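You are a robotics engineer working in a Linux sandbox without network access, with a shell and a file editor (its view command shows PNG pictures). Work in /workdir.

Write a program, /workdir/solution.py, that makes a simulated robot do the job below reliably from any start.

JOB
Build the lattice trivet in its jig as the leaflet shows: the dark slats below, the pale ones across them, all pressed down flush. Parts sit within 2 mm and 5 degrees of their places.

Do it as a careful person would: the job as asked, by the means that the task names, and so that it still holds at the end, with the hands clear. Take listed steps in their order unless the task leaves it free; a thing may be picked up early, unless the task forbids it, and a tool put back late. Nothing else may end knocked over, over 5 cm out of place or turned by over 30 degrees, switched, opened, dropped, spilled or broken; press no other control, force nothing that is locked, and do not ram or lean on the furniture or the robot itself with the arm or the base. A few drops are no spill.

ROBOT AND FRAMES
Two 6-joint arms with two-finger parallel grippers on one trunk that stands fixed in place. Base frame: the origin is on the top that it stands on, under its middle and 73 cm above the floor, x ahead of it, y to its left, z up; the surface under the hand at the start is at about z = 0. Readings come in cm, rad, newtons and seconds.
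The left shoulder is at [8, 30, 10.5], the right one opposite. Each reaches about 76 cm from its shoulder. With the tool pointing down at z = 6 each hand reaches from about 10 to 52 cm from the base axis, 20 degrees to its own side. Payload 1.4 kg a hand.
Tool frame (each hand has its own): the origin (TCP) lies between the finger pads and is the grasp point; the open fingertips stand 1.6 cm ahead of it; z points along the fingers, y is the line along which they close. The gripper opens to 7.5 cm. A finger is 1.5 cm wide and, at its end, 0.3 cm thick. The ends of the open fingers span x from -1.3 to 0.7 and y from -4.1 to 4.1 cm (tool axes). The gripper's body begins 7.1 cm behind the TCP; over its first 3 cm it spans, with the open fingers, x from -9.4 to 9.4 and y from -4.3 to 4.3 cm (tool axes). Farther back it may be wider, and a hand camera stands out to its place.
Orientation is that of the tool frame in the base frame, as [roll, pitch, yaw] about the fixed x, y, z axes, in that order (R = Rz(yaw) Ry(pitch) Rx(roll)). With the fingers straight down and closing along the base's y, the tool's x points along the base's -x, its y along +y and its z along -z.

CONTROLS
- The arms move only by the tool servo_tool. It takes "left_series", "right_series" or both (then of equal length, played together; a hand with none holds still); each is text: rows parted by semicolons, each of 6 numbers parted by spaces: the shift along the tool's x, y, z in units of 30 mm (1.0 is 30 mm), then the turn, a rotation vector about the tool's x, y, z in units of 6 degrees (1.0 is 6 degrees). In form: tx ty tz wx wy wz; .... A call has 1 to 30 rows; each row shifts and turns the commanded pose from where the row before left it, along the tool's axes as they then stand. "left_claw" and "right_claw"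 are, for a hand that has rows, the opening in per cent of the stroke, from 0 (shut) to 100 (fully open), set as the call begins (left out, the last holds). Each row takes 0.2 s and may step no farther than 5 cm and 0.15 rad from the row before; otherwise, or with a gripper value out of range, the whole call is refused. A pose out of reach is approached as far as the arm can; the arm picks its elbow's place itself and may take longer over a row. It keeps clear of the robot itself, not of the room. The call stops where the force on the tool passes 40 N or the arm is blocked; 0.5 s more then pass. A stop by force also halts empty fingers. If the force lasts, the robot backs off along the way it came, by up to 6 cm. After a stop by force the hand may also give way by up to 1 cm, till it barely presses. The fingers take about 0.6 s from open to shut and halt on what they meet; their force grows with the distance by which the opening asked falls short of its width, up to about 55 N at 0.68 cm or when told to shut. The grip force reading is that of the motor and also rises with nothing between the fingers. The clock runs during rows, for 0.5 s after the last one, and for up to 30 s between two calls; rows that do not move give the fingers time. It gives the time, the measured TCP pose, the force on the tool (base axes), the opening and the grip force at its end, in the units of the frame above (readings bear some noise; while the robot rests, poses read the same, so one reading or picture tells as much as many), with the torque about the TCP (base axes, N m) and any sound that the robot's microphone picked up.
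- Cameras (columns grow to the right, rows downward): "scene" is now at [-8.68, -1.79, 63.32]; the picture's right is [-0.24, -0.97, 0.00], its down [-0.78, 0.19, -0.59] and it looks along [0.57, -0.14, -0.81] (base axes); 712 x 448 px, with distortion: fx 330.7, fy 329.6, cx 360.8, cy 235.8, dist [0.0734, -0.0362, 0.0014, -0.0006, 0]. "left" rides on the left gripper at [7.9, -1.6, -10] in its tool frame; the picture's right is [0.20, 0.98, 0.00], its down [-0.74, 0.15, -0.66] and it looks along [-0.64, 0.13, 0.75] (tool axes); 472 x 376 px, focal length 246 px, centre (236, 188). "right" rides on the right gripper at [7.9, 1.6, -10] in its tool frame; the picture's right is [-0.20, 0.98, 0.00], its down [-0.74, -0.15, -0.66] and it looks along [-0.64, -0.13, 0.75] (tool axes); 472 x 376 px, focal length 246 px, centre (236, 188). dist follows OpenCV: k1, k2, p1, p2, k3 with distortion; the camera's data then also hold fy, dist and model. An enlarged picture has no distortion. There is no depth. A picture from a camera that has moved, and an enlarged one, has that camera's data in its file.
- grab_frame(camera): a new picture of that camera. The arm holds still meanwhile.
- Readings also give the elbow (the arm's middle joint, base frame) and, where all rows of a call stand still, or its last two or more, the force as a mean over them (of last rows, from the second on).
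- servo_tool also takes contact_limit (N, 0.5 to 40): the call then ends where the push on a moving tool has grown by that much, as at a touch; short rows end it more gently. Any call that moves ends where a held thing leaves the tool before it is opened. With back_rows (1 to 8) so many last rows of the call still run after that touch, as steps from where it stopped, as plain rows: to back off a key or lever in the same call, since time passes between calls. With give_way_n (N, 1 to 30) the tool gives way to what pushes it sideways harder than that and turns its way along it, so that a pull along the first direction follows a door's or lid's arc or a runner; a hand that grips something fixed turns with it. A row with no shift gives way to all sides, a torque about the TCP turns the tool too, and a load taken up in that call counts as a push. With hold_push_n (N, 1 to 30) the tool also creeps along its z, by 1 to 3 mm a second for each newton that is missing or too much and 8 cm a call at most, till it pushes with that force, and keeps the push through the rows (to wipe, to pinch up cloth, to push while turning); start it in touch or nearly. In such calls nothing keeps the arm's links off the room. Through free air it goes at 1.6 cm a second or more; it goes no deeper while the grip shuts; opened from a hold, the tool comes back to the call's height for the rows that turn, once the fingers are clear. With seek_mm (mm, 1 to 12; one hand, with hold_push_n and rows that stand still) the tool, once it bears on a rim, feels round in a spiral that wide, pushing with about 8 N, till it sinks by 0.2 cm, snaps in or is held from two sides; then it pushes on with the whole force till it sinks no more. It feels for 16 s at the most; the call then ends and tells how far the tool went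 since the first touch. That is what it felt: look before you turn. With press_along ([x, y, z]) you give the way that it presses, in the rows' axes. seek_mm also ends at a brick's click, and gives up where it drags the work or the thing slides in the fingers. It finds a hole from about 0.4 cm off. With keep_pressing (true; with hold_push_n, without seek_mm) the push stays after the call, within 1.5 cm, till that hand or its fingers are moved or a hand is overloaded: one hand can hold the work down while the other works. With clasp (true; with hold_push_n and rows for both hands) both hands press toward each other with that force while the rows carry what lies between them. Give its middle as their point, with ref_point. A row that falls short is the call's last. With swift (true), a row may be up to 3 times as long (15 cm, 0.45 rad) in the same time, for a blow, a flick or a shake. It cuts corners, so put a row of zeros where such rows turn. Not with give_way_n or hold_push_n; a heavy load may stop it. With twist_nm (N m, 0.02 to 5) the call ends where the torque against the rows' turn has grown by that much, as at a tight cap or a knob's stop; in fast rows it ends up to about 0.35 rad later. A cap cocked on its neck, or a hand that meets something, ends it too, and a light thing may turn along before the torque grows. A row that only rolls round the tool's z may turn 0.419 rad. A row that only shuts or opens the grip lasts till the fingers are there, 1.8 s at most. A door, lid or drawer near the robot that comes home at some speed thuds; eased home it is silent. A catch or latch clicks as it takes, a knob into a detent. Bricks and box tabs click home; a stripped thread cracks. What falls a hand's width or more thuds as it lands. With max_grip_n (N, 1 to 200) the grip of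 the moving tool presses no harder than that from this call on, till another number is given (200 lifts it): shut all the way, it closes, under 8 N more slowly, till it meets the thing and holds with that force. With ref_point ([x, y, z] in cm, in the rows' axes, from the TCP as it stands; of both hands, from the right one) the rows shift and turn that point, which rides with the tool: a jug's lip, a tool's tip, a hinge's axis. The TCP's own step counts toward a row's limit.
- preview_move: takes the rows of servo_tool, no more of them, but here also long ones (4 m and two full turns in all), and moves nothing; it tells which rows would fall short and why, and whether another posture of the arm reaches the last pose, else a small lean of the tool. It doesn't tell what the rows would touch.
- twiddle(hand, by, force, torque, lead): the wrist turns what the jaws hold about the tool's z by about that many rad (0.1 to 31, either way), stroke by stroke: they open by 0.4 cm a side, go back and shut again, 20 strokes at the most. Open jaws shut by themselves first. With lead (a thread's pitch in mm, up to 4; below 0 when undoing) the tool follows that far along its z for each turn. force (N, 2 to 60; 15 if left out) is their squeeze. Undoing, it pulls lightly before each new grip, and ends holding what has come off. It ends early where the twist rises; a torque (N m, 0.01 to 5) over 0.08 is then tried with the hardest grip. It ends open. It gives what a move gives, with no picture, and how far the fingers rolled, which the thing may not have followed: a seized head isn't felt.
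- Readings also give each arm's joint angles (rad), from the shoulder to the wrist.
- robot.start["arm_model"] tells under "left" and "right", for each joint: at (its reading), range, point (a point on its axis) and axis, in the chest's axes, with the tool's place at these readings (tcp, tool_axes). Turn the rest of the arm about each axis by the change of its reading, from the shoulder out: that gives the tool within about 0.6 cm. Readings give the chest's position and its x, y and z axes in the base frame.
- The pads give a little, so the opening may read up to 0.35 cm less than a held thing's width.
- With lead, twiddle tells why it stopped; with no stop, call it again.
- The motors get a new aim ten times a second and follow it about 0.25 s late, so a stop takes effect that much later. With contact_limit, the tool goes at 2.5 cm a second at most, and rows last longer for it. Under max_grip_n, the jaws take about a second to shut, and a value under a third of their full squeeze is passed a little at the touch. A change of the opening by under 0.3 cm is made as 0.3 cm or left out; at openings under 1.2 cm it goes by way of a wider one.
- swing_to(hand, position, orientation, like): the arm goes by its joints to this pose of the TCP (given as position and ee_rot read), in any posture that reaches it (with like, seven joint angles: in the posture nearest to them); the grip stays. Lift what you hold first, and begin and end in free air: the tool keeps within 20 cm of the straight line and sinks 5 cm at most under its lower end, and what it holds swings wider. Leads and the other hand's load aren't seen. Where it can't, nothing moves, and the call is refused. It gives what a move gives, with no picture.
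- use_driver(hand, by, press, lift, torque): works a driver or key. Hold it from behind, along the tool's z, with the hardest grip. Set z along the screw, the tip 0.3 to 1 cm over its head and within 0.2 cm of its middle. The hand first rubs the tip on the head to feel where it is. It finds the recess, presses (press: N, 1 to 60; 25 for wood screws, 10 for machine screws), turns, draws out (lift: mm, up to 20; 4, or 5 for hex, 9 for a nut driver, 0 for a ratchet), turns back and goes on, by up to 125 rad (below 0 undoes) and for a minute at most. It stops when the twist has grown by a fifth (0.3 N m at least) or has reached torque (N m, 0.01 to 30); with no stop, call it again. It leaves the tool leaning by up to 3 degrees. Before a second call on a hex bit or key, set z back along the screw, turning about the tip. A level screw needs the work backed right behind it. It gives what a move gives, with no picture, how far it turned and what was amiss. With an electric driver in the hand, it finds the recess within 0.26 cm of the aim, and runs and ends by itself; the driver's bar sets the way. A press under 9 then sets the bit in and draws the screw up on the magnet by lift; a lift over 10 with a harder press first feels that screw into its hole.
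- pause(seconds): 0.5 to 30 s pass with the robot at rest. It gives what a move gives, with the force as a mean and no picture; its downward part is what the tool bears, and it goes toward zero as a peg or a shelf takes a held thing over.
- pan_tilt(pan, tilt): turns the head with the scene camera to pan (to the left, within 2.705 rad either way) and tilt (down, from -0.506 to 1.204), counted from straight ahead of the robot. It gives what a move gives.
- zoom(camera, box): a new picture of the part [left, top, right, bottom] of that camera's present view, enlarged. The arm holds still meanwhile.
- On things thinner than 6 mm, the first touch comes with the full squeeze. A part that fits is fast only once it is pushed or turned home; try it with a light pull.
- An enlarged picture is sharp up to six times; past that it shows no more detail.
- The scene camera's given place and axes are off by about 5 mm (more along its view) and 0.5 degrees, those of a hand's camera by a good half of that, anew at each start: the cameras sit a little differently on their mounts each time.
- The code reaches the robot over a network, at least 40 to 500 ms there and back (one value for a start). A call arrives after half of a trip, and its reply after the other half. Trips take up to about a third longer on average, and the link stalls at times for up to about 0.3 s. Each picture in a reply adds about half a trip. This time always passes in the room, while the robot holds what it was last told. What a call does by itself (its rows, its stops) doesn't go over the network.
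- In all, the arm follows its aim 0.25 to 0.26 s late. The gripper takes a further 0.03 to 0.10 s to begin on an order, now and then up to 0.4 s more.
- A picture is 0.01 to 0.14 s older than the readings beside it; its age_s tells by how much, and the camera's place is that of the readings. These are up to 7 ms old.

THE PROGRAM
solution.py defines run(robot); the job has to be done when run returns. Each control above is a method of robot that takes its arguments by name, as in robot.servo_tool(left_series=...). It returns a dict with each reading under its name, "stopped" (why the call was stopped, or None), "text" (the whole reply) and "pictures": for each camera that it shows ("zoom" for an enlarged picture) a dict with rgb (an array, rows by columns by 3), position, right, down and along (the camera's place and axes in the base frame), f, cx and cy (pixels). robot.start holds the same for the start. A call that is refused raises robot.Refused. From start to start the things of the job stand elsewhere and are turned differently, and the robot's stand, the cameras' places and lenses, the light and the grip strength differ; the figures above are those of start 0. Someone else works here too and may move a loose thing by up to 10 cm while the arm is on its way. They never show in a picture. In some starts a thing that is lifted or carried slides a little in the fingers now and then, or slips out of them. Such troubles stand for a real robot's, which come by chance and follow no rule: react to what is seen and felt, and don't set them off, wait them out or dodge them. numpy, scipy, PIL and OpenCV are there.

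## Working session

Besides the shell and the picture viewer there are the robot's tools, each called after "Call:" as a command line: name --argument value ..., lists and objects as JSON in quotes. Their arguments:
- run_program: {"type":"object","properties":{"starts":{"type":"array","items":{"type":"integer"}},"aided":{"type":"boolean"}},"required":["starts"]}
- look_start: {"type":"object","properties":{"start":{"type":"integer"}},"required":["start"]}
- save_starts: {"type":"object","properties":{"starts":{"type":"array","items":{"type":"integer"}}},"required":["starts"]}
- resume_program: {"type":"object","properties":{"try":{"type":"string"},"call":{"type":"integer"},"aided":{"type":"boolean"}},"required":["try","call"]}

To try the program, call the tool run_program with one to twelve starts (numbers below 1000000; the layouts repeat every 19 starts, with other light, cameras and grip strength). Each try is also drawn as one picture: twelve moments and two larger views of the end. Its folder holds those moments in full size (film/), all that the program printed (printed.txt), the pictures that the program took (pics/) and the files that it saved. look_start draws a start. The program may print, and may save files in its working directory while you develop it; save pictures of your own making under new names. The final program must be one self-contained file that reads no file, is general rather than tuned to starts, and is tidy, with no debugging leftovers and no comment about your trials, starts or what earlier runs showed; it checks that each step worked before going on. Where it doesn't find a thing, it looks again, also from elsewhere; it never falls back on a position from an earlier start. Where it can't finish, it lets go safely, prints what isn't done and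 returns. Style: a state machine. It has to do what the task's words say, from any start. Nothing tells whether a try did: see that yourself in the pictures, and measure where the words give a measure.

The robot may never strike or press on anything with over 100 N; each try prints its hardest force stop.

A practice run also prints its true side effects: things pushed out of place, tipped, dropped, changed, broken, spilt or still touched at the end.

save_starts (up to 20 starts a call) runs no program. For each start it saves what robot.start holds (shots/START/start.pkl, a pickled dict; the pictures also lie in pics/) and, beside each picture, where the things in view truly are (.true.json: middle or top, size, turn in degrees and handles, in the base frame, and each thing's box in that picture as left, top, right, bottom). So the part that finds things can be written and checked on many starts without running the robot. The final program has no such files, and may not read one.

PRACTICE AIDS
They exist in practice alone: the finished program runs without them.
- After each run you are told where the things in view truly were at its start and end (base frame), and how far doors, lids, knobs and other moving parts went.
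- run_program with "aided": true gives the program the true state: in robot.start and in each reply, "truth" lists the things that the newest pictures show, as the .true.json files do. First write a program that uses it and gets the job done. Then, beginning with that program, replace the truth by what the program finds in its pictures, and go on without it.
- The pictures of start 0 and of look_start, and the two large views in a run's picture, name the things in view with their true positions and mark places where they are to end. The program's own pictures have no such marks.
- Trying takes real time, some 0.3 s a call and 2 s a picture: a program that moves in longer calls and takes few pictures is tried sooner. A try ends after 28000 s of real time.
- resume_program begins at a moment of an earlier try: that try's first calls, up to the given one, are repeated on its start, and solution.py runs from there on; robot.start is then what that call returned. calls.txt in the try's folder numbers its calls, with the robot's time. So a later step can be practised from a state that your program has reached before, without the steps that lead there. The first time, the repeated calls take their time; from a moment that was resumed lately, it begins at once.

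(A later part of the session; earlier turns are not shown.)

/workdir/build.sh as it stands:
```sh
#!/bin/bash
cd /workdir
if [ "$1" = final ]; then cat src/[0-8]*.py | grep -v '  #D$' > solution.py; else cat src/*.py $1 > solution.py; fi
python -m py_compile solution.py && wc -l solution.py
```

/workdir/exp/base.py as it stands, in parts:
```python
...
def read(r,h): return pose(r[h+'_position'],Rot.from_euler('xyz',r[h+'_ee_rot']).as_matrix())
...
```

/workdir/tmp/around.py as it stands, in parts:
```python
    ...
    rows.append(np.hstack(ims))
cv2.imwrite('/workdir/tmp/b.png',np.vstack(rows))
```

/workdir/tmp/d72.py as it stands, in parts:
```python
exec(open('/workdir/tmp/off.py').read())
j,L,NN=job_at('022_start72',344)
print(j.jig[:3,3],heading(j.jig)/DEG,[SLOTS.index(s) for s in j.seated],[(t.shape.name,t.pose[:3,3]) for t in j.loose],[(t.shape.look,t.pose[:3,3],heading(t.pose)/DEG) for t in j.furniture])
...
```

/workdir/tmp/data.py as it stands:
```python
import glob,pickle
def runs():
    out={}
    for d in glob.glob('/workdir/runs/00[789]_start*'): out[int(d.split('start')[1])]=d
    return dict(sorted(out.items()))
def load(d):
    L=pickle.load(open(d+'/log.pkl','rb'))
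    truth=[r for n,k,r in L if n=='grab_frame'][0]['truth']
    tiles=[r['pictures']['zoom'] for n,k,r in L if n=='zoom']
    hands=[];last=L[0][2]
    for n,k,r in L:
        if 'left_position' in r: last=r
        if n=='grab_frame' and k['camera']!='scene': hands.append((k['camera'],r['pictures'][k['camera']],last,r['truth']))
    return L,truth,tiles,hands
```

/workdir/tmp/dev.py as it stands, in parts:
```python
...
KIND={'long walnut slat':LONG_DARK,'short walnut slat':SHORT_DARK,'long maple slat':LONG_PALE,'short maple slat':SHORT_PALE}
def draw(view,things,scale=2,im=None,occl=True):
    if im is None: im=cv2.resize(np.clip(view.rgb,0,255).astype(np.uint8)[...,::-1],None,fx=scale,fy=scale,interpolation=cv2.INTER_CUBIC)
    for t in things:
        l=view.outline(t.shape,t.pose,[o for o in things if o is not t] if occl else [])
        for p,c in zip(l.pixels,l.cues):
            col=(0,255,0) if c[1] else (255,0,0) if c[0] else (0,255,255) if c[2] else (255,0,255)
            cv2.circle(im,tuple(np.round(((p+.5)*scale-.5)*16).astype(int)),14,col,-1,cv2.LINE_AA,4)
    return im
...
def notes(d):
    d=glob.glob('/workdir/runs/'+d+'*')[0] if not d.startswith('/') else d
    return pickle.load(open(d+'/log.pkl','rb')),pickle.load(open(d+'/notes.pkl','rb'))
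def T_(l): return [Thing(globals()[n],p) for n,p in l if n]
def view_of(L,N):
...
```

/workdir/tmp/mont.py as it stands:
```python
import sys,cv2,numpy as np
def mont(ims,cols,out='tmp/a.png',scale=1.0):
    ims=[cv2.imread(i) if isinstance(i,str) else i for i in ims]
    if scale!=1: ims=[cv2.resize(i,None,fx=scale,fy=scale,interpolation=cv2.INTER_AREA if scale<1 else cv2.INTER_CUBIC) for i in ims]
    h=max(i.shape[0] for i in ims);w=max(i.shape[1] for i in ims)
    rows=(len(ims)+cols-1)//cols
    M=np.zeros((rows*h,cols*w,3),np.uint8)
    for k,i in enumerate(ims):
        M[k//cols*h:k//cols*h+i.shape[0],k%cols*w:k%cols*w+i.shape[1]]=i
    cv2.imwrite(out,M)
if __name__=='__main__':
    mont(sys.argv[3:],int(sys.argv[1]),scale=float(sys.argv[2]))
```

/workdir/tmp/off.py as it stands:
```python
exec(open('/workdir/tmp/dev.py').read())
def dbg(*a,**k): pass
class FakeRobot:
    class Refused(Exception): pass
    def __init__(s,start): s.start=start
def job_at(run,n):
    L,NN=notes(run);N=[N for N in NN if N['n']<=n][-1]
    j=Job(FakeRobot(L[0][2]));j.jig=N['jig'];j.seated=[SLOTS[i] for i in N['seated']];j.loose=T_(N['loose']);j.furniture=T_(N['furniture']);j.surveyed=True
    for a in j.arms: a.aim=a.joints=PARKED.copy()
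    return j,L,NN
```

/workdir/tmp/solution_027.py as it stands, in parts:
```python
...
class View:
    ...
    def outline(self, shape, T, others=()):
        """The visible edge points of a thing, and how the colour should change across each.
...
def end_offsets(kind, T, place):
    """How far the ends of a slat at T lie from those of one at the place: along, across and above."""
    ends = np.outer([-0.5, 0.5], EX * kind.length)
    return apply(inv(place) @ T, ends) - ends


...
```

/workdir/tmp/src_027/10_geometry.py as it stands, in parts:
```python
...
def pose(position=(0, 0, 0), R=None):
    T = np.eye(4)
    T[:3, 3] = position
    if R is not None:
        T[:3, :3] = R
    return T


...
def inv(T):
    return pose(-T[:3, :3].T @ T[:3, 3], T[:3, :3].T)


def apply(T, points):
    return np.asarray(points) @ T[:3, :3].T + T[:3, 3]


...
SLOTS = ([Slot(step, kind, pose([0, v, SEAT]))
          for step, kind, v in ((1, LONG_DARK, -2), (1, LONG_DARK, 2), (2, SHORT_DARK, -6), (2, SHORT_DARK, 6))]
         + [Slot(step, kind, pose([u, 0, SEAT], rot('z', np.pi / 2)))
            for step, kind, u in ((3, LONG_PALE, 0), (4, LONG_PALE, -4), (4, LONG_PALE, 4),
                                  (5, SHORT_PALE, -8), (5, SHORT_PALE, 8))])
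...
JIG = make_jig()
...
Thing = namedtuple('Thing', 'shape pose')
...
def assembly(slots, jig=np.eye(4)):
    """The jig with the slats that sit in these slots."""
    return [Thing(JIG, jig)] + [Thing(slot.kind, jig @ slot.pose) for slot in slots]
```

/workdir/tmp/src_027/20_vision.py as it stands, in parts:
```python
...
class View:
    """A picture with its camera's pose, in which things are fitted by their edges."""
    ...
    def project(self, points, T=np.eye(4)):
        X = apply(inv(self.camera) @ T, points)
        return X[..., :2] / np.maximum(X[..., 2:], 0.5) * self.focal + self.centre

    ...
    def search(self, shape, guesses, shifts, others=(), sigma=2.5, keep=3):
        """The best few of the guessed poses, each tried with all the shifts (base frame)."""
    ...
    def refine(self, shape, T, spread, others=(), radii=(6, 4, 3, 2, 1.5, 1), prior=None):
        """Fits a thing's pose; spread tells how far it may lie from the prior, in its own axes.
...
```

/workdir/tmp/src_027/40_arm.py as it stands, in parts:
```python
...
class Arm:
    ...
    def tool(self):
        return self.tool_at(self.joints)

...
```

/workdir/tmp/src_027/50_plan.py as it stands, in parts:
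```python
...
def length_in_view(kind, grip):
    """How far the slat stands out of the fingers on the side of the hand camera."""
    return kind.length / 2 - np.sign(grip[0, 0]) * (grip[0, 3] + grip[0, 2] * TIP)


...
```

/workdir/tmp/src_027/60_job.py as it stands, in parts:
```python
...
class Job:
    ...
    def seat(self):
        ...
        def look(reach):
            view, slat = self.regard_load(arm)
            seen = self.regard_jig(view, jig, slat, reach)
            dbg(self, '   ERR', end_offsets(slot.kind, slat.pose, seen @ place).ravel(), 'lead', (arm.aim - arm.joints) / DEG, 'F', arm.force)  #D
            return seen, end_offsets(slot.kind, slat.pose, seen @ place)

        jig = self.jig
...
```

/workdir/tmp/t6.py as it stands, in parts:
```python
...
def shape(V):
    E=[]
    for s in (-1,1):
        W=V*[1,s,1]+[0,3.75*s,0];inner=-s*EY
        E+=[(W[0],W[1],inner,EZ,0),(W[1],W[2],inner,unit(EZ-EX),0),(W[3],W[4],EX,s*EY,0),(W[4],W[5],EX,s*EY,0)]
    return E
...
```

```bash
cd /workdir; cat > tmp/bias.py <<'EOF'
exec(open('/workdir/tmp/off.py').read())
import re
from multiprocessing import Pool
def vec(s): return np.array([float(x) for x in re.search(r'\[([^\]]*)\]',s).group(1).split()])
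def one(d):
    try: L,NN=notes(d)
    except Exception: return []
    N={n['n']:n for n in NN if n['tag'].startswith('jig q')}
    rows=[];cur=None;pre=None
    for l in open(d+'/debug.txt'):
        w=l.split()
        if len(w)<2: continue
        if w[1]=='settled': cur=dict(d=d.split('/')[-1],n=int(w[0]),s=vec(l),p=[],pre=pre)
        elif w[1]=='plunged' and cur: cur['pl']=vec(l)
        elif w[1]=='pressed' and cur: cur['p'].append(vec(l))
        elif w[1]=='ERR':
            pre=(int(w[0]),vec(l))
            if cur and 'pl' in cur:
                cur['e']=vec(l);n=N[int(w[0])];h=int(n['loads'][0] is None);cur['hand']='lr'[h]
                load=n['loads'][h];T=T_(n['things'])[-1];cur['kind']=T.shape.name;cur['sign']=np.sign(load[0,0]);cur['ns']=len(n['seated'])
                cur['dir']=np.degrees(np.arctan2(*(T.pose[:2,0]*cur['sign'])[::-1]));tool=n['tools'][h]
                cur['az']=np.degrees(np.arctan2(tool[1,3]-30*(1-2*h),tool[0,3]-6));cur['inview']=length_in_view(T.shape,inv(load));cur['lean']=np.degrees(np.arcsin(tool[2,0]))
                # truth before the plunge
                tr=L[cur['pre'][0]][2].get('truth') or [];n0=N[cur['pre'][0]]
                J=[x for x in tr if x['name']=='trivet jig'];c=[x for x in tr if KIND.get(x['name']) is T.shape and x['centre'][2]>5.2]
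                if J and c:
                    th=T_(n0['things']);rel=th[-1].pose[:3,3]-th[0].pose[:3,3]
                    cur['bias']=(rel-(np.array(c[0]['centre'])-J[0]['centre']))[:2]@T.pose[:2,0]*cur['sign']
                rows.append(cur);cur=None
    return rows
if __name__=='__main__':
    R=sum(Pool(2).map(one,sorted(glob.glob('/workdir/runs/019*')+glob.glob('/workdir/runs/02[0-36]*'))),[])
    pickle.dump(R,open('/workdir/tmp/bias.pkl','wb'))
EOF
python3 tmp/bias.py; cat > tmp/bias2.py <<'EOF'
import pickle,numpy as np
R=pickle.load(open('/workdir/tmp/bias.pkl','rb'));z=lambda v:v[[2,5]].mean()
for kind in('long pale slat','short pale slat','long dark slat','short dark slat'):
  for h in 'lr':
    r=[x for x in R if x['kind']==kind and x['hand']==h];ok=[x for x in r if z(x['e'])<.25]
    if not r: continue
    b=[x['bias'] for x in r if 'bias' in x]
    f=lambda v:'%+.3f±%.3f'%(np.mean(v),np.std(v))
    print(kind,h,len(r),len(ok),'cam after',f([x['e'][0]*x['sign'] for x in ok]),'settled',f([x['s'][0]*x['sign'] for x in ok]),'drift',f([(x['pl'][0]-x['s'][0])*x['sign'] for x in ok]),'bias vs truth',f(b),len(b))
print()
for x in sorted([x for x in R if x['kind']=='long pale slat' and (x['hand']=='l' or z(x['e'])>=.25)],key=lambda x:(x['hand'],x['dir'])):
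    s=x['sign'];print(x['d'][1:],x['n'],x['hand'],'ns',x['ns'],'dir %4.0f rel %4.0f view %.1f lean %+3.0f'%(x['dir'],(x['dir']-x['az']+180)%360-180,x['inview'],x['lean']),'set %+.2f pl %+.2f cam %+.2f z%.2f bias %+.2f'%(x['s'][0]*s,x['pl'][0]*s,x['e'][0]*s,z(x['e']),x.get('bias',np.nan)),'***'*int(z(x['e'])>=.25))
EOF
python3 tmp/bias2.py
```

```text
long pale slat l 24 21 cam after +0.030±0.087 settled +0.049±0.039 drift -0.022±0.055 bias vs truth -0.034±0.080 24
long pale slat r 101 94 cam after +0.109±0.052 settled +0.044±0.047 drift -0.002±0.054 bias vs truth +0.035±0.067 101
short pale slat l 29 20 cam after -0.009±0.053 settled +0.022±0.077 drift -0.016±0.052 bias vs truth -0.081±0.057 29
short pale slat r 57 54 cam after +0.039±0.082 settled +0.048±0.039 drift -0.016±0.052 bias vs truth -0.007±0.084 57
long dark slat l 84 69 cam after +0.036±0.100 settled +0.042±0.055 drift -0.005±0.054 bias vs truth +0.059±0.069 49
long dark slat r 5 5 cam after -0.008±0.097 settled +0.028±0.039 drift +0.002±0.077 bias vs truth +0.055±0.080 3
short dark slat l 82 70 cam after -0.056±0.069 settled +0.039±0.054 drift -0.015±0.061 bias vs truth +0.015±0.062 43
short dark slat r 16 8 cam after +0.019±0.085 settled +0.046±0.058 drift -0.009±0.046 bias vs truth +0.032±0.062 7

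21_start55 254 l ns 6 dir -180 rel -155 view 4.6 lean -10 set +0.04 pl +0.09 cam +0.11 z0.04 bias +0.07 
21_start51 325 l ns 6 dir -174 rel -136 view 4.7 lean -13 set +0.09 pl +0.06 cam +0.10 z-0.04 bias -0.04 
22_start59 273 l ns 6 dir -166 rel -132 view 4.8 lean -18 set +0.07 pl +0.10 cam +0.03 z0.08 bias +0.01 
19_start2 284 l ns 6 dir -166 rel -132 view 4.8 lean -16 set -0.03 pl +0.05 cam +0.04 z-0.09 bias -0.06 
26_start110 310 l ns 4 dir   85 rel  110 view 4.3 lean  -3 set +0.06 pl +0.02 cam -0.05 z-0.09 bias -0.05 
21_start53 216 l ns 4 dir   85 rel  109 view 4.4 lean  -5 set +0.07 pl +0.07 cam +0.00 z0.17 bias -0.05 
26_start110 168 l ns 4 dir   85 rel  110 view 4.7 lean -11 set +0.04 pl -0.16 cam -0.04 z0.34 bias -0.10 ***
23_start91 206 l ns 4 dir   85 rel  110 view 4.6 lean -11 set +0.05 pl +0.01 cam +0.01 z-0.07 bias -0.06 
22_start72 177 l ns 4 dir   85 rel  109 view 4.5 lean -10 set +0.01 pl +0.04 cam -0.16 z-0.15 bias -0.15 
22_start72 291 l ns 6 dir   86 rel  107 view 4.5 lean -10 set +0.04 pl +0.06 cam +0.11 z0.09 bias +0.11 
22_start64 332 l ns 6 dir  113 rel  136 view 4.5 lean -11 set +0.04 pl -0.03 cam -0.01 z-0.11 bias -0.06 
26_start64 167 l ns 4 dir  113 rel  142 view 4.3 lean -10 set +0.08 pl -0.10 cam -0.08 z-0.15 bias -0.10 
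26_start64 242 l ns 6 dir  113 rel  136 view 4.4 lean -10 set +0.06 pl -0.02 cam +0.00 z-0.07 bias -0.01 
22_start64 262 l ns 4 dir  113 rel  142 view 4.3 lean  -4 set +0.09 pl +0.01 cam +0.02 z-0.10 bias +0.02 
20_start45 169 l ns 4 dir  113 rel  143 view 4.6 lean -10 set -0.03 pl -0.05 cam -0.03 z0.11 bias -0.05 
20_start45 279 l ns 6 dir  113 rel  137 view 4.5 lean  -3 set -0.00 pl -0.02 cam -0.04 z-0.13 bias +0.00 
22_start64 182 l ns 4 dir  114 rel  143 view 4.5 lean -12 set +0.08 pl -0.05 cam -0.08 z0.39 bias -0.10 ***
26_start113 292 l ns 4 dir  153 rel -171 view 4.5 lean  -9 set +0.03 pl +0.05 cam +0.04 z-0.09 bias -0.07 
26_start113 389 l ns 6 dir  154 rel -180 view 4.4 lean  -2 set +0.08 pl -0.00 cam +0.07 z-0.15 bias +0.00 
26_start113 214 l ns 4 dir  154 rel -171 view 4.5 lean  -4 set +0.03 pl -0.22 cam -0.08 z0.46 bias -0.23 ***
21_start56 184 l ns 4 dir  154 rel -171 view 4.4 lean  -3 set +0.00 pl +0.00 cam -0.01 z0.03 bias -0.07 
21_start56 285 l ns 6 dir  154 rel -179 view 4.3 lean  -2 set +0.08 pl +0.04 cam +0.05 z-0.16 bias -0.03 
22_start57 311 l ns 6 dir  173 rel -141 view 4.7 lean -15 set +0.11 pl +0.09 cam +0.15 z0.05 bias +0.11 
19_start0 288 l ns 6 dir  173 rel -141 view 4.5 lean  -9 set +0.09 pl +0.09 cam +0.27 z0.10 bias +0.11 
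20_start43 233 r ns 5 dir -180 rel  142 view 4.6 lean -10 set -0.26 pl -0.26 cam -0.24 z1.33 bias +0.15 ***
20_start43 210 r ns 5 dir -180 rel  142 view 4.6 lean -10 set -0.00 pl +0.00 cam -0.00 z1.23 bias +0.13 ***
20_start43 220 r ns 5 dir -180 rel  142 view 4.6 lean -10 set +0.02 pl +0.02 cam +0.04 z1.27 bias +0.05 ***
20_start46 225 r ns 5 dir -179 rel  138 view 4.4 lean  -9 set -0.07 pl -0.03 cam -0.14 z1.12 bias +0.02 ***
23_start63 203 r ns 5 dir -109 rel -176 view 4.5 lean -10 set +0.07 pl -0.03 cam +0.00 z1.26 bias +0.11 ***
23_start63 241 r ns 6 dir -109 rel -161 view 8.5 lean  +4 set +0.04 pl +0.07 cam +0.48 z1.15 bias -0.18 ***
20_start50 251 r ns 4 dir  -91 rel -128 view 4.5 lean -10 set -0.00 pl +0.06 cam -0.01 z1.15 bias +0.07 ***
```

```bash
cd /workdir; cat > tmp/bias3.py <<'EOF'
import pickle,numpy as np
R=pickle.load(open('/workdir/tmp/bias.pkl','rb'));z=lambda v:v[[2,5]].mean()
f=lambda v:'%+.3f±%.3f(%d)'%(np.mean(v),np.std(v),len(v)) if len(v) else '-'
for h in 'lr':
  for ns in range(9):
    r=[x for x in R if x['hand']==h and x['ns']==ns];ok=[x for x in r if z(x['e'])<.25]
    if r: print(h,ns,len(r),'fail',len(r)-len(ok),'bias',f([x['bias'] for x in r if 'bias' in x]),'cam',f([x['e'][0]*x['sign'] for x in ok]),'z',f([z(x['e']) for x in ok]),'inview %.1f'%np.median([x['inview'] for x in r]))
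P=[x for x in R if 'pale' in x['kind'] and 'bias' in x]
for k in('long','short'):
  for a in range(-180,180,45):
    print(k,a,[f([x['bias'] for x in P if k in x['kind'] and x['hand']==h and abs((x['dir']-a+180)%360-180)<=22.5]) for h in 'lr'])
# failure against the true offset
for x in P: x['true']=x['s'][0]*x['sign']-x['bias']
for lo,hi in((-1,-.15),(-.15,-.1),(-.1,-.05),(-.05,0),(0,.05),(.05,.1),(.1,.15),(.15,1)):
    r=[x for x in P if lo<=x['true']<hi];print(lo,hi,len(r),sum(z(x['e'])>=.3 for x in r))
# earlier seatings of the same hand
for kind in('long pale','short pale'):
    X=[]
    for x in P:
        if kind not in x['kind']: continue
        prev=[y for y in R if y['d']==x['d'] and y['hand']==x['hand'] and y['n']<x['n'] and z(y['e'])<.25]
        if prev: X.append((x['bias'],np.mean([y['e'][0]*y['sign'] for y in prev]),np.mean([z(y['e']) for y in prev]),x['hand']=='l'))
    X=np.array(X)
    for h in(1,0): print(kind,'lr'[1-h],(X[:,3]==h).sum(),np.corrcoef(X[X[:,3]==h,:3].T)[0].round(2))
ok=[x for x in P if z(x['e'])<.25];print(np.corrcoef([[x['bias'] for x in ok],[x['e'][0]*x['sign'] for x in ok],[z(x['e']) for x in ok],[x['lean'] for x in ok],[x['inview'] for x in ok]]).round(2))
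EOF
python3 tmp/bias3.py
```

```text
l 0 47 fail 13 bias +0.077±0.070(29) cam +0.034±0.066(34) z +0.101±0.085(34) inview 8.1
l 1 37 fail 2 bias +0.033±0.058(20) cam +0.038±0.124(35) z +0.059±0.115(35) inview 8.1
l 2 44 fail 6 bias +0.045±0.061(22) cam -0.036±0.058(38) z +0.088±0.060(38) inview 4.3
l 3 38 fail 6 bias -0.017±0.044(21) cam -0.081±0.074(32) z +0.021±0.080(32) inview 4.3
l 4 12 fail 3 bias -0.085±0.058(12) cam -0.029±0.058(9) z -0.038±0.108(9) inview 4.5
l 6 12 fail 0 bias +0.017±0.064(12) cam +0.073±0.080(12) z -0.033±0.096(12) inview 4.5
l 8 29 fail 9 bias -0.081±0.057(29) cam -0.009±0.053(20) z -0.081±0.076(20) inview 4.5
r 0 1 fail 0 bias +0.167±0.000(1) cam +0.070±0.000(1) z +0.080±0.000(1) inview 8.2
r 1 4 fail 0 bias -0.001±0.012(2) cam -0.027±0.099(4) z -0.006±0.104(4) inview 6.0
r 2 8 fail 7 bias +0.116±0.015(2) cam +0.050±0.000(1) z +0.030±0.000(1) inview 4.3
r 3 8 fail 1 bias -0.002±0.036(5) cam +0.014±0.090(7) z +0.086±0.096(7) inview 4.5
r 4 30 fail 1 bias +0.040±0.041(30) cam +0.111±0.029(29) z +0.027±0.053(29) inview 4.5
r 5 43 fail 5 bias +0.050±0.068(43) cam +0.108±0.044(38) z +0.028±0.071(38) inview 4.6
r 6 28 fail 1 bias +0.007±0.078(28) cam +0.109±0.077(27) z -0.024±0.056(27) inview 4.6
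r 7 39 fail 2 bias +0.006±0.076(39) cam +0.062±0.045(37) z +0.036±0.068(37) inview 4.6
r 8 18 fail 1 bias -0.033±0.094(18) cam -0.012±0.115(17) z -0.011±0.068(17) inview 4.7
long -180 ['+0.033±0.070(6)', '+0.030±0.057(65)']
long -135 ['-', '-']
long -90 ['-', '+0.035±0.078(26)']
long -45 ['-', '+0.168±0.042(3)']
long 0 ['-', '-']
long 45 ['-', '-']
long 90 ['-0.051±0.080(6)', '-']
long 135 ['-0.059±0.064(12)', '+0.022±0.061(7)']
short -180 ['-0.077±0.074(10)', '-0.033±0.064(36)']
short -135 ['-', '-']
short -90 ['-', '+0.036±0.078(15)']
short -45 ['-', '+0.152±0.054(3)']
short 0 ['-', '-']
short 45 ['-', '-']
short 90 ['-0.094±0.051(6)', '-']
short 135 ['-0.079±0.041(13)', '-0.058±0.076(3)']
-1 -0.15 6 2
-0.15 -0.1 7 1
-0.1 -0.05 17 2
-0.05 0 41 2
0 0.05 44 1
0.05 0.1 37 1
0.1 0.15 32 4
0.15 1 27 8
long pale l 24 [ 1.    0.25 -0.33]
long pale r 75 [ 1.   -0.05  0.4 ]
short pale l 29 [ 1.   -0.17  0.03]
short pale r 57 [1.   0.3  0.29]
[[ 1.    0.57  0.5   0.07 -0.14]
 [ 0.57  1.    0.47  0.01  0.19]
 [ 0.5   0.47  1.   -0.05 -0.11]
 [ 0.07  0.01 -0.05  1.    0.07]
 [-0.14  0.19 -0.11  0.07  1.  ]]
```

```bash
cd /workdir; sed -n 30,70p tmp/dev.py; cat > tmp/bias4.py <<'EOF'
exec(open('/workdir/tmp/off.py').read())
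from multiprocessing import Pool
R=pickle.load(open('/workdir/tmp/bias.pkl','rb'))
def one(d):
    L,NN=notes('/workdir/runs/'+d);N={n['n']:n for n in NN if n['tag'].startswith('jig q')};out=[]
    for x in R:
        if x['d']!=d or 'bias' not in x or 'pale' not in x['kind']: continue
        n=N[x['pre'][0]];v=view_of(L,n);th=T_(n['things']);jig,slat=th[0].pose,th[-1];seated=[SLOTS[i] for i in n['seated']]
        ax=slat.pose[:3,0]*x['sign'];sp=(0.5,0.5,0.3,0.01,0.01,0.03);rad=(3,2,1.5,1,1)
        slot=min((s for s in SLOTS if s.kind is slat.shape),key=lambda s:np.linalg.norm((jig@s.pose)[:3,3]-slat.pose[:3,3]))
        at=lambda T:(T@slot.pose)[:3,3]-(jig@slot.pose)[:3,3]
        f1=v.refine(JIG,jig,sp,th[1:],rad)
        f2=v.refine(assembly(seated)[1:5],jig,(0.5,0.5,0.3,0.01,0.01,0.03),[th[0]]+th[5:],rad)
        up=[Thing(s.kind.upper_part,s.pose) for s in seated[:4]]
        f3=v.refine(up,jig,(0.3,0.3,0.02,0.001,0.001,0.01),[th[0]]+th[5:],rad)
        x['v']=[(-at(f.pose)@ax,at(f.pose)[2]) for f in(f1,f2,f3)];out.append(x)
    return out
if __name__=='__main__':
    P=sum(Pool(2).map(one,sorted({x['d'] for x in R})),[])
    pickle.dump(P,open('/workdir/tmp/bias4.pkl','wb'))
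    f=lambda v:'%+.3f±%.3f'%(np.mean(v),np.std(v))
    for h in 'lr':
      for ns in range(4,9):
        r=[x for x in P if x['hand']==h and x['ns']==ns]
        if r: print(h,ns,len(r),f([x['bias'] for x in r]),*['| '+f([x['bias']+x['v'][k][0] for x in r])+' dz %+.2f'%np.mean([x['v'][k][1] for x in r]) for k in range(3)])
    print(f([x['bias'] for x in P]),*[f([x['bias']+x['v'][k][0] for x in P]) for k in range(3)])
EOF
time python3 tmp/bias4.py
```

```text
            cv2.fillConvexPoly(im,cv2.convexHull((P(c)*16).astype(np.int32)),col,cv2.LINE_AA,4)
    for X,col in extra:
        for p in P(X): cv2.circle(im,tuple(int(a) for a in p),1,col,-1)
    cv2.putText(im,text,(4,16),0,.55,(0,0,0),2);cv2.rectangle(im,(0,0),im.shape[1::-1],(0,0,0),1)
    return im
def notes(d):
    d=glob.glob('/workdir/runs/'+d+'*')[0] if not d.startswith('/') else d
    return pickle.load(open(d+'/log.pkl','rb')),pickle.load(open(d+'/notes.pkl','rb'))
def T_(l): return [Thing(globals()[n],p) for n,p in l if n]
def view_of(L,N):
    n=N['n'];name,k,r=L[n]
    if name=='zoom':
        tiles=[]
        while L[n][0]=='zoom': tiles.insert(0,L[n][2]['pictures']['zoom']);n-=1
        v=stitch(tiles,N['camera']) if len(tiles)>1 or True else View(tiles[0],N['camera'])
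    else:
        while L[n][0]!='grab_frame': n-=1
        v=View(L[n][2]['pictures'][L[n][1]['camera']],N['camera'])
    if v.hidden.size<=len(N['hidden'])*8<v.hidden.size+8: v.hidden=np.unpackbits(N['hidden'])[:v.hidden.size].reshape(v.hidden.shape)
    return v
def scatter(x,y,c=None,title='',w=300,h=260):
    im=np.full((h,w,3),255,np.uint8);x=np.array(x);y=np.array(y)
    sx=max(abs(x).max(),1e-6)*1.05;sy=max(abs(y).max(),1e-6)*1.05
    cv2.line(im,(w//2,0),(w//2,h),(200,200,200));cv2.line(im,(0,h//2),(w,h//2),(200,200,200))
    for i,(a,b) in enumerate(zip(x,y)): cv2.circle(im,(int(w/2*(1+a/sx)),int(h/2*(1-b/sy))),2,(200,0,0) if c is None or c[i]>0 else (0,0,200),-1)
    cv2.putText(im,'%s x%.2f y%.2f'%(title,sx,sy),(3,14),0,.42,(0,0,0),1);cv2.rectangle(im,(0,0),(w,h),(0,0,0));return im
l 4 12 -0.085±0.058 | -0.085±0.058 dz +0.01 | -0.085±0.066 dz -0.01 | -0.091±0.063 dz -0.00
l 6 12 +0.017±0.064 | +0.036±0.064 dz -0.03 | +0.005±0.079 dz -0.02 | -0.001±0.080 dz -0.00
l 8 29 -0.081±0.057 | -0.024±0.059 dz -0.06 | -0.098±0.059 dz +0.00 | -0.096±0.059 dz +0.00
r 4 30 +0.040±0.041 | +0.039±0.041 dz +0.01 | +0.037±0.040 dz -0.01 | +0.034±0.040 dz -0.00
r 5 43 +0.050±0.068 | +0.046±0.067 dz +0.02 | +0.033±0.078 dz +0.01 | +0.040±0.080 dz +0.00
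r 6 28 +0.007±0.078 | +0.034±0.072 dz -0.03 | -0.011±0.079 dz -0.01 | -0.014±0.080 dz -0.00
r 7 39 +0.006±0.076 | +0.027±0.071 dz +0.02 | -0.040±0.077 dz +0.06 | -0.019±0.080 dz +0.01
r 8 18 -0.033±0.094 | +0.021±0.090 dz -0.04 | -0.074±0.105 dz +0.01 | -0.059±0.103 dz -0.00
+0.000±0.083 +0.020±0.074 -0.021±0.089 -0.016±0.089
real	0m13.982s
user	0m24.085s
sys	0m1.035s
```

```bash
cd /workdir; cat > tmp/bias5.py <<'EOF'
exec(open('/workdir/tmp/off.py').read())
R=pickle.load(open('/workdir/tmp/bias.pkl','rb'));ims=[]
for d,n0 in [('026_start113',214),('026_start110',168),('022_start64',182),('022_start72',177),('022_start72',291),('022_start62',217)]:
    x=[x for x in R if x['d']==d and x['n']==n0][0]
    L,NN=notes('/workdir/runs/'+d);n=[n for n in NN if n['tag'].startswith('jig q') and n['n']==x['pre'][0]][0]
    v=view_of(L,n);slat=T_(n['things'])[-1];k=5
    im=draw(v,[slat],k)
    c=v.project(apply(slat.pose,[x['sign']*(slat.shape.length/2-1.6),0,0]))
    a=int((c[0]-38)*k);b=int(max(c[1]-55,0)*k);im=im[b:b+115*k,a:a+76*k].copy()
    cv2.putText(im,'%s %d %+.2f'%(d[4:],n0,x['bias']),(4,20),0,.6,(0,255,255),2);ims.append(im)
cv2.imwrite('/workdir/tmp/b.png',np.vstack([np.hstack(ims[:3]),np.hstack(ims[3:])]))
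EOF
python3 tmp/bias5.py
```

```text
(no output)
```

View /workdir/tmp/b.png

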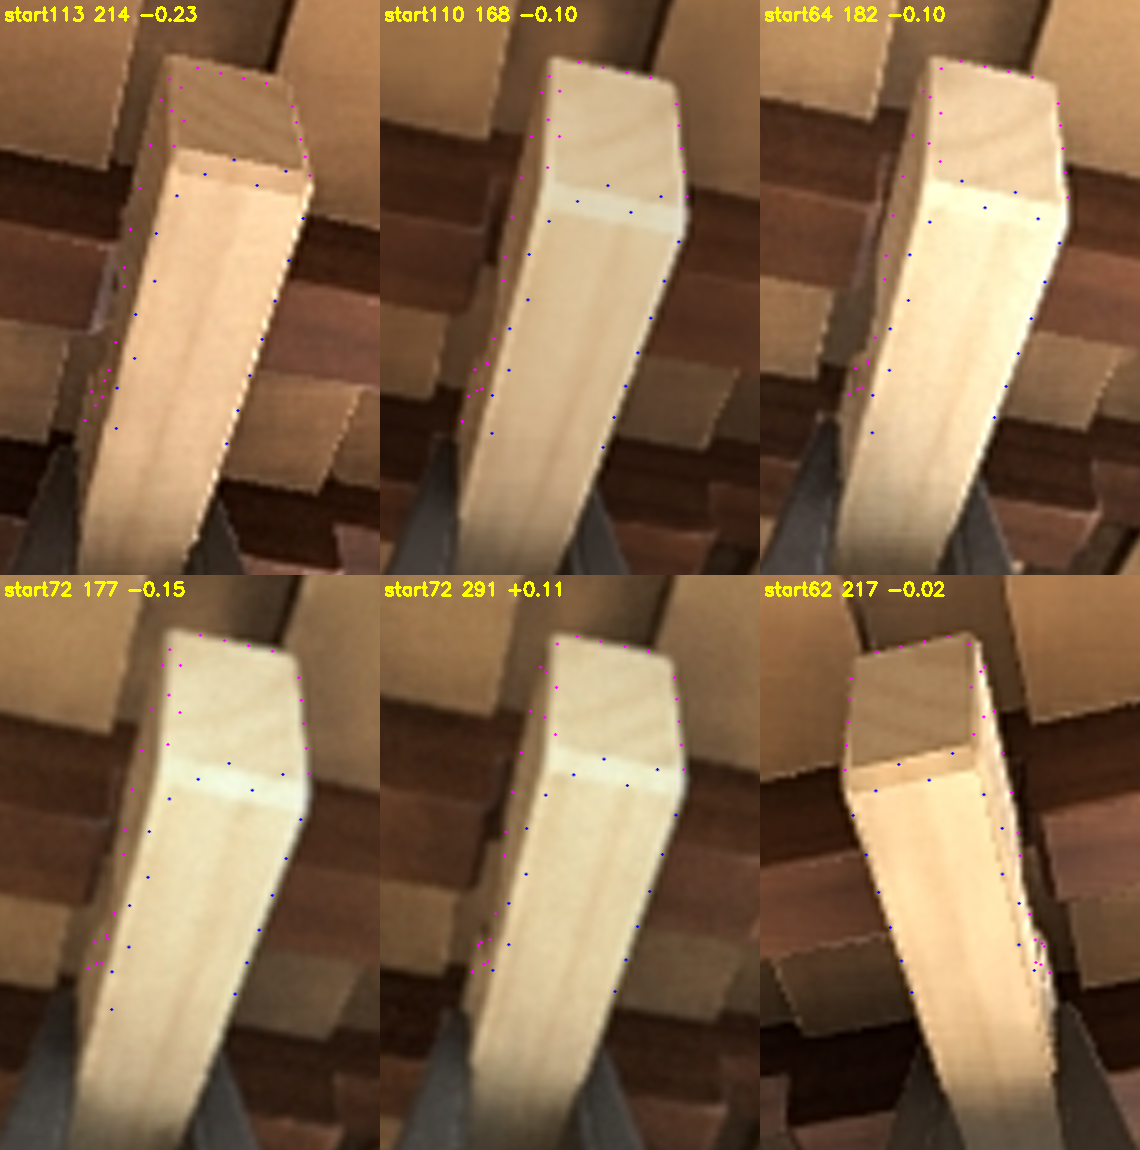

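```bash
cd /workdir; python3 - <<'EOF'
p='src/60_job.py';s=open(p).read()
a="            return seen, end_offsets(slot.kind, slat.pose, seen @ place)\n"
s=s.replace(a,"""            px = view.outline(*slat).pixels  #D
            if reach < 1: self.robot.zoom(camera=arm.name, box=np.clip([px.min(0) - 25, px.max(0) + 25], 0, (472, 376)).astype(int).ravel().tolist())  #D
"""+a)
open(p,'w').write(s)
EOF
./build.sh
```

```text
1824 solution.py
```

Call:
run_program --starts '[129,148,170,140,128,130]' --aided true

```text
start 129: the program ran to its end; ended at 1323 s after 636 calls; force stops 0; side effects: none; picture: runs/029_start129/film.png
truly, at the start (base frame, cm): trivet jig middle [37.6, 10.8, 2.0], turned -5.0 degrees; long walnut slat middle [36.4, 50.8, 1.9], turned 146.0 degrees; long walnut slat middle [30.7, 26.4, 2.0], turned 9.0 degrees; short walnut slat middle [28.8, 36.6, 2.0], turned 176.0 degrees; short walnut slat middle [43.7, 34.0, 2.0], turned -8.0 degrees; long maple slat middle [39.0, -9.9, 1.8], turned -150.0 degrees; long maple slat middle [34.5, -23.5, 2.0], turned 1.0 degrees; long maple slat middle [33.7, -28.3, 2.0], turned 0.0 degrees; short maple slat middle [32.9, -18.7, 2.0], turned -1.0 degrees; short maple slat middle [38.1, -36.6, 1.9], turned 82.0 degrees; dark slat board middle [35.1, 37.5, 0.5], turned -88.0 degrees; pale slat board middle [34.5, -23.5, 0.5], turned -90.0 degrees; trivet leaflet middle [62.7, 8.1, 13.3], turned -90.0 degrees; orange featherboard middle [33.4, 66.0, 0.7], turned 1.0 degrees
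truly, at the end (base frame, cm): trivet jig middle [37.6, 10.8, 2.0], turned -5.0 degrees; long walnut slat middle [37.4, 8.8, 4.5], turned 175.0 degrees; long walnut slat middle [37.7, 12.8, 4.5], turned -5.0 degrees; short walnut slat middle [38.1, 16.7, 4.5], turned 175.0 degrees; short walnut slat middle [37.1, 4.8, 4.5], turned -5.0 degrees; long maple slat middle [37.6, 10.8, 4.5], turned -95.0 degrees; long maple slat middle [41.6, 10.4, 4.5], turned 85.0 degrees; long maple slat middle [33.6, 11.1, 4.5], turned 85.0 degrees; short maple slat middle [29.6, 11.4, 4.5], turned 85.0 degrees; short maple slat middle [45.5, 10.1, 4.5], turned -95.0 degrees; orange featherboard middle [33.4, 66.0, 0.7], turned 1.0 degrees; new featherboard middle [33.4, 75.5, 0.7], turned -4.0 degrees; dark slat board middle [35.1, 37.5, 0.5], turned -88.0 degrees
Setback: the long pale slat does not sit flush.
Setback: a short dark slat does not sit in its place.
Setback: the left arm was stopped (stopped in row 5 (left hand): the held thing left the tool; the commanded pose is now the measured one).
Setback: the fingers did not close on the short dark slat as they should.
Setback: the long pale slat does not sit flush.
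Setback: a short dark slat does not sit in its place.
Setback: the fingers did not close on the short dark slat as they should.
Setback: the long pale slat does not sit flush.
Setback: a short dark slat does not sit in its place.
Setback: the fingers did not close on the short dark slat as they should.
The trivet is built.

start 148: the program ran to its end; ended at 585 s after 355 calls; force stops 0; side effects: none; picture: runs/029_start148/film.png
truly, at the start (base frame, cm): trivet jig middle [37.6, 10.8, 2.0], turned -5.0 degrees; long walnut slat middle [36.4, 50.8, 1.9], turned 146.0 degrees; long walnut slat middle [30.7, 26.4, 2.0], turned 9.0 degrees; short walnut slat middle [28.8, 36.6, 2.0], turned 176.0 degrees; short walnut slat middle [43.7, 34.0, 2.0], turned -8.0 degrees; long maple slat middle [39.0, -9.9, 1.8], turned -150.0 degrees; long maple slat middle [34.5, -23.5, 2.0], turned 1.0 degrees; long maple slat middle [33.7, -28.3, 2.0], turned 0.0 degrees; short maple slat middle [32.9, -18.7, 2.0], turned -1.0 degrees; short maple slat middle [38.1, -36.6, 1.9], turned 82.0 degrees; dark slat board middle [35.1, 37.5, 0.5], turned -88.0 degrees; pale slat board middle [34.5, -23.5, 0.5], turned -90.0 degrees; trivet leaflet middle [62.7, 8.1, 13.3], turned -90.0 degrees; orange featherboard middle [33.4, 66.0, 0.7], turned 1.0 degrees
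truly, at the end (base frame, cm): trivet jig middle [37.6, 10.8, 2.0], turned -5.0 degrees; long walnut slat middle [37.4, 8.8, 4.5], turned 175.0 degrees; long walnut slat middle [37.7, 12.8, 4.5], turned -5.0 degrees; short walnut slat middle [38.1, 16.7, 4.5], turned 175.0 degrees; short walnut slat middle [37.0, 4.8, 4.5], turned -5.0 degrees; long maple slat middle [37.6, 10.8, 4.5], turned 85.0 degrees; long maple slat middle [41.5, 10.4, 4.5], turned 85.0 degrees; long maple slat middle [33.6, 11.1, 4.5], turned 85.0 degrees; short maple slat middle [29.6, 11.5, 4.5], turned 85.0 degrees; short maple slat middle [45.5, 10.2, 4.5], turned 85.0 degrees; orange featherboard middle [33.4, 66.0, 0.7], turned 1.0 degrees; new featherboard middle [33.4, 75.5, 0.7], turned -4.0 degrees; dark slat board middle [35.1, 37.5, 0.5], turned -88.0 degrees
The trivet is built.

start 170: the program ran to its end; ended at 720 s after 377 calls; force stops 0; side effects: none; picture: runs/029_start170/film.png
truly, at the start (base frame, cm): trivet jig middle [31.1, 12.2, 2.0], turned -116.0 degrees; long walnut slat middle [27.5, 45.5, 2.0], turned -2.0 degrees; long walnut slat middle [28.5, 33.8, 2.0], turned 0.0 degrees; short walnut slat middle [36.7, 39.2, 2.0], turned 165.0 degrees; short walnut slat middle [33.5, 54.7, 2.0], turned -171.0 degrees; long maple slat middle [30.3, -8.9, 2.0], turned 2.0 degrees; long maple slat middle [25.4, -13.3, 2.0], turned -172.0 degrees; long maple slat middle [22.2, -22.9, 2.0], turned 174.0 degrees; short maple slat middle [38.7, -22.7, 2.0], turned 18.0 degrees; short maple slat middle [27.1, -28.1, 2.0], turned -2.0 degrees; pale slat board middle [29.5, -18.5, 0.5], turned -90.0 degrees; dark slat board middle [29.5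, 42.5, 0.5], turned -90.0 degrees; trivet leaflet middle [57.5, 12.0, 13.3], turned -90.0 degrees; orange featherboard middle [28.4, 71.0, 0.7], turned 1.0 degrees
truly, at the end (base frame, cm): trivet jig middle [31.1, 12.2, 2.0], turned -116.0 degrees; long walnut slat middle [32.8, 11.3, 4.5], turned -116.0 degrees; long walnut slat middle [29.3, 13.1, 4.5], turned -116.0 degrees; short walnut slat middle [25.7, 14.9, 4.5], turned 64.0 degrees; short walnut slat middle [36.4, 9.6, 4.5], turned 64.0 degrees; long maple slat middle [31.0, 12.2, 4.5], turned -26.0 degrees; long maple slat middle [29.3, 8.6, 4.5], turned 154.0 degrees; long maple slat middle [32.8, 15.8, 4.5], turned -26.0 degrees; short maple slat middle [34.6, 19.4, 4.5], turned -26.0 degrees; short maple slat middle [27.5, 5.0, 4.5], turned -26.0 degrees; orange featherboard middle [28.4, 71.0, 0.7], turned 1.0 degrees; dark slat board middle [29.5, 42.5, 0.5], turned -90.0 degrees
The trivet is built.

start 140: the program ran to its end; ended at 741 s after 358 calls; force stops 0; side effects: none; picture: runs/029_start140/film.png
truly, at the start (base frame, cm): trivet jig middle [33.5, 11.6, 2.0], turned 23.0 degrees; long walnut slat middle [32.1, 54.0, 2.0], turned 57.0 degrees; long walnut slat middle [38.5, 33.8, 2.0], turned 0.0 degrees; short walnut slat middle [32.5, 38.5, 2.0], turned 1.0 degrees; short walnut slat middle [46.5, 53.2, 2.0], turned -14.0 degrees; long maple slat middle [36.6, -7.6, 2.0], turned 175.0 degrees; long maple slat middle [39.5, -18.5, 2.0], turned 1.0 degrees; long maple slat middle [38.7, -23.3, 2.0], turned 0.0 degrees; short maple slat middle [37.9, -13.7, 2.0], turned -1.0 degrees; short maple slat middle [31.6, -31.8, 1.1], turned 0.0 degrees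; pale slat board middle [39.5, -18.5, 0.5], turned -90.0 degrees; dark slat board middle [39.5, 42.5, 0.5], turned -90.0 degrees; trivet leaflet middle [67.5, 12.7, 13.3], turned -92.0 degrees; orange featherboard middle [38.4, 71.0, 0.7], turned 1.0 degrees
truly, at the end (base frame, cm): trivet jig middle [33.5, 11.6, 2.0], turned 23.0 degrees; long walnut slat middle [34.2, 9.8, 4.5], turned 23.0 degrees; long walnut slat middle [32.6, 13.5, 4.5], turned 23.0 degrees; short walnut slat middle [31.1, 17.1, 4.5], turned 23.0 degrees; short walnut slat middle [35.8, 6.1, 4.5], turned 23.0 degrees; long maple slat middle [33.4, 11.6, 4.5], turned 113.0 degrees; long maple slat middle [37.1, 13.2, 4.5], turned 113.0 degrees; long maple slat middle [29.7, 10.0, 4.5], turned 113.0 degrees; short maple slat middle [40.8, 14.8, 4.5], turned 113.0 degrees; short maple slat middle [26.1, 8.5, 4.5], turned 113.0 degrees; orange featherboard middle [38.4, 71.0, 0.7], turned 1.0 degrees; dark slat board middle [39.5, 42.5, 0.5], turned -90.0 degrees; new featherboard middle [38.4, 80.5, 0.7], turned -4.0 degrees
Setback: the short dark slat is not where it was.
The trivet is built.

start 128: the program ran to its end; ended at 709 s after 399 calls; force stops 0; side effects: none; picture: runs/029_start128/film.png
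truly, at the start (base frame, cm): trivet jig middle [40.0, -3.0, 2.0], turned -90.0 degrees; long walnut slat middle [36.8, 30.6, 2.0], turned -1.0 degrees; long walnut slat middle [38.1, 18.9, 2.0], turned 1.0 degrees; short walnut slat middle [38.9, 24.7, 2.0], turned 3.0 degrees; short walnut slat middle [33.1, 38.2, 2.0], turned -137.0 degrees; long maple slat middle [34.8, -19.8, 1.7], turned -177.0 degrees; long maple slat middle [36.0, -34.2, 2.0], turned -10.0 degrees; long maple slat middle [34.5, -42.5, 2.0], turned 172.0 degrees; short maple slat middle [48.4, -25.0, 2.0], turned 27.0 degrees; short maple slat middle [32.5, -45.5, 2.0], turned -14.0 degrees; dark slat board middle [38.9, 27.7, 0.5], turned -89.0 degrees; pale slat board middle [36.0, -34.2, 0.5], turned -101.0 degrees; orange featherboard middle [38.4, 56.0, 0.7], turned 1.0 degrees; trivet leaflet middle [67.3, -3.9, 13.3], turned -90.0 degrees; new featherboard middle [38.4, 65.5, 0.7], turned -4.0 degrees
truly, at the end (base frame, cm): trivet jig middle [40.0, -3.0, 2.0], turned -90.0 degrees; long walnut slat middle [38.0, -3.0, 4.5], turned -90.0 degrees; long walnut slat middle [42.0, -3.0, 4.5], turned -90.0 degrees; short walnut slat middle [46.0, -3.0, 4.5], turned -90.0 degrees; short walnut slat middle [34.0, -3.0, 4.5], turned 90.0 degrees; long maple slat middle [40.0, 1.0, 4.5], turned 180.0 degrees; long maple slat middle [40.0, -3.0, 4.5], turned 0.0 degrees; long maple slat middle [39.9, -7.0, 4.5], turned 180.0 degrees; short maple slat middle [39.9, 4.9, 4.5], turned 0.0 degrees; short maple slat middle [40.0, -11.0, 4.5], turned 0.0 degrees; orange featherboard middle [38.4, 56.0, 0.7], turned 1.0 degrees; new featherboard middle [38.4, 65.5, 0.7], turned -4.0 degrees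; pale slat board middle [36.0, -34.2, 0.5], turned -101.0 degrees
Setback: the long dark slat is not where it was.
Setback: the fingers did not get down beside the long dark slat.
Setback: the short dark slat is not where it was.
The trivet is built.

start 130: the program ran to its end; ended at 652 s after 340 calls; force stops 0; side effects: none; picture: runs/029_start130/film.png
truly, at the start (base frame, cm): trivet jig middle [31.6, -5.8, 2.0], turned -15.0 degrees; long walnut slat middle [44.1, 21.9, 2.0], turned 176.0 degrees; long walnut slat middle [33.9, 13.5, 0.6], turned 172.0 degrees; short walnut slat middle [46.6, 35.8, 2.0], turned -27.0 degrees; short walnut slat middle [44.9, 29.1, 2.0], turned 177.0 degrees; long maple slat middle [39.1, -24.2, 2.0], turned 1.0 degrees; long maple slat middle [33.7, -33.9, 2.0], turned -178.0 degrees; long maple slat middle [37.1, -38.5, 2.0], turned -1.0 degrees; short maple slat middle [39.8, -29.3, 2.0], turned 17.0 degrees; short maple slat middle [44.6, -43.5, 2.0], turned -157.0 degrees; dark slat board middle [38.5, 28.9, 0.5], turned -89.0 degrees; pale slat board middle [38.1, -33.8, 0.5], turned -91.0 degrees; orange featherboard middle [38.4, 56.0, 0.7], turned 1.0 degrees; trivet leaflet middle [66.6, -11.0, 13.3], turned -93.0 degrees; new featherboard middle [38.4, 65.5, 0.7], turned -4.0 degrees
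truly, at the end (base frame, cm): trivet jig middle [31.6, -5.8, 2.0], turned -15.0 degrees; long walnut slat middle [32.1, -3.9, 4.5], turned 165.0 degrees; long walnut slat middle [31.0, -7.7, 4.5], turned -15.0 degrees; short walnut slat middle [30.0, -11.6, 4.5], turned -15.0 degrees; short walnut slat middle [33.1, 0.0, 4.5], turned 165.0 degrees; long maple slat middle [35.4, -6.9, 4.5], turned 75.0 degrees; long maple slat middle [31.6, -5.8, 4.5], turned -105.0 degrees; long maple slat middle [27.7, -4.8, 4.5], turned 75.0 degrees; short maple slat middle [23.8, -3.8, 4.5], turned 75.0 degrees; short maple slat middle [39.3, -7.9, 4.5], turned -105.0 degrees; orange featherboard middle [38.4, 56.0, 0.7], turned 1.0 degrees; new featherboard middle [38.4, 65.5, 0.7], turned -4.0 degrees
The trivet is built.
```

```bash
cd /workdir; sed -i "s#glob.glob('/workdir/runs/019\*')+glob.glob('/workdir/runs/02\[0-36\]\*')#glob.glob('/workdir/runs/'+sys.argv[1]+'*')#; s#'/workdir/tmp/bias.pkl'#'/workdir/tmp/bias_%s.pkl'%sys.argv[1]#" tmp/bias.py; python3 tmp/bias.py 029; cat > tmp/z1.py <<'EOF'
exec(open('/workdir/tmp/off.py').read())
R=pickle.load(open('/workdir/tmp/bias_029.pkl','rb'));z=lambda v:v[[2,5]].mean();ims=[];cache={}
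def zview(L,n):
    k=n['n']+1;assert L[k][0]=='zoom',L[k][0]
    return View(L[k][2]['pictures']['zoom'],n['camera'])
for x in R:
    if x['d']!='029_start129' or x['ns']!=4: continue
    s=x['sign'];print(x['n'],x['hand'],x['kind'],'set %+.2f pl %+.2f cam %+.2f z%.2f bias %+.2f'%(x['s'][0]*s,x['pl'][0]*s,x['e'][0]*s,z(x['e']),x.get('bias',np.nan)),x['s'],x['pl'])
    L,NN=cache.setdefault(x['d'],None) or notes('/workdir/runs/'+x['d']);cache[x['d']]=L,NN
    n=[n for n in NN if n['tag'].startswith('jig q') and n['n']==x['pre'][0]-1][0]
    v=zview(L,n);print(v.rgb.shape,v.focal,L[n['n']+1][1]);th=T_(n['things'])
    ims.append(draw(v,th,1))
h=min(i.shape[0] for i in ims)
cv2.imwrite('/workdir/tmp/b.png',np.hstack([i[:h] for i in ims[:3]]))
EOF
python3 tmp/z1.py
```

```text
181 l long pale slat set +0.07 pl -0.13 cam -0.08 z0.24 bias -0.12 [-0.07  0.    1.34 -0.07  0.06  1.37] [ 0.13 -0.    0.79  0.13 -0.03  0.91]Traceback (most recent call last):
  File "/workdir/tmp/z1.py", line 10, in <module>
    n=[n for n in NN if n['tag'].startswith('jig q') and n['n']==x['pre'][0]-1][0]
      ~~~~~~~~~~~~~~~~~~~~~~~~~~~~~~~~~~~~~~~~~~~~~~~~~~~~~~~~~~~~~~~~~~~~~~~~~^^^
IndexError: list index out of range
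```

```bash
cd /workdir; sed -i "s/x\['pre'\]\[0\]-1/x['pre'][0]/" tmp/z1.py; python3 tmp/z1.py | cut -c1-200
```

```text
181 l long pale slat set +0.07 pl -0.13 cam -0.08 z0.24 bias -0.12 [-0.07  0.    1.34 -0.07  0.06  1.37] [ 0.13 -0.    0.79  0.13 -0.03  0.91]
(376, 472, 3) 479.7 {'camera': 'left', 'box': [198, 56, 289, 249]}
287 l long pale slat set +0.07 pl -0.13 cam +0.04 z0.47 bias -0.10 [ 0.07 -0.05  1.58  0.07 -0.01  1.54] [-0.13 -0.03  1.12 -0.13 -0.    0.85]
(376, 472, 3) 470.0 {'camera': 'left', 'box': [198, 54, 288, 251]}
369 l long pale slat set +0.02 pl -0.18 cam -0.04 z0.65 bias -0.02 [0.02 0.02 1.64 0.02 0.02 1.61] [-0.18 -0.01  1.19 -0.18 -0.03  0.95]
(376, 472, 3) 472.4 {'camera': 'left', 'box': [198, 56, 287, 252]}
459 l long pale slat set +0.10 pl +0.00 cam -0.10 z-0.06 bias -0.03 [ 0.1  -0.01  1.31  0.1   0.01  1.34] [ 0.   -0.03  0.69  0.   -0.01  0.62]
(376, 472, 3) 363.1 {'camera': 'left', 'box': [198, 0, 316, 255]}
```

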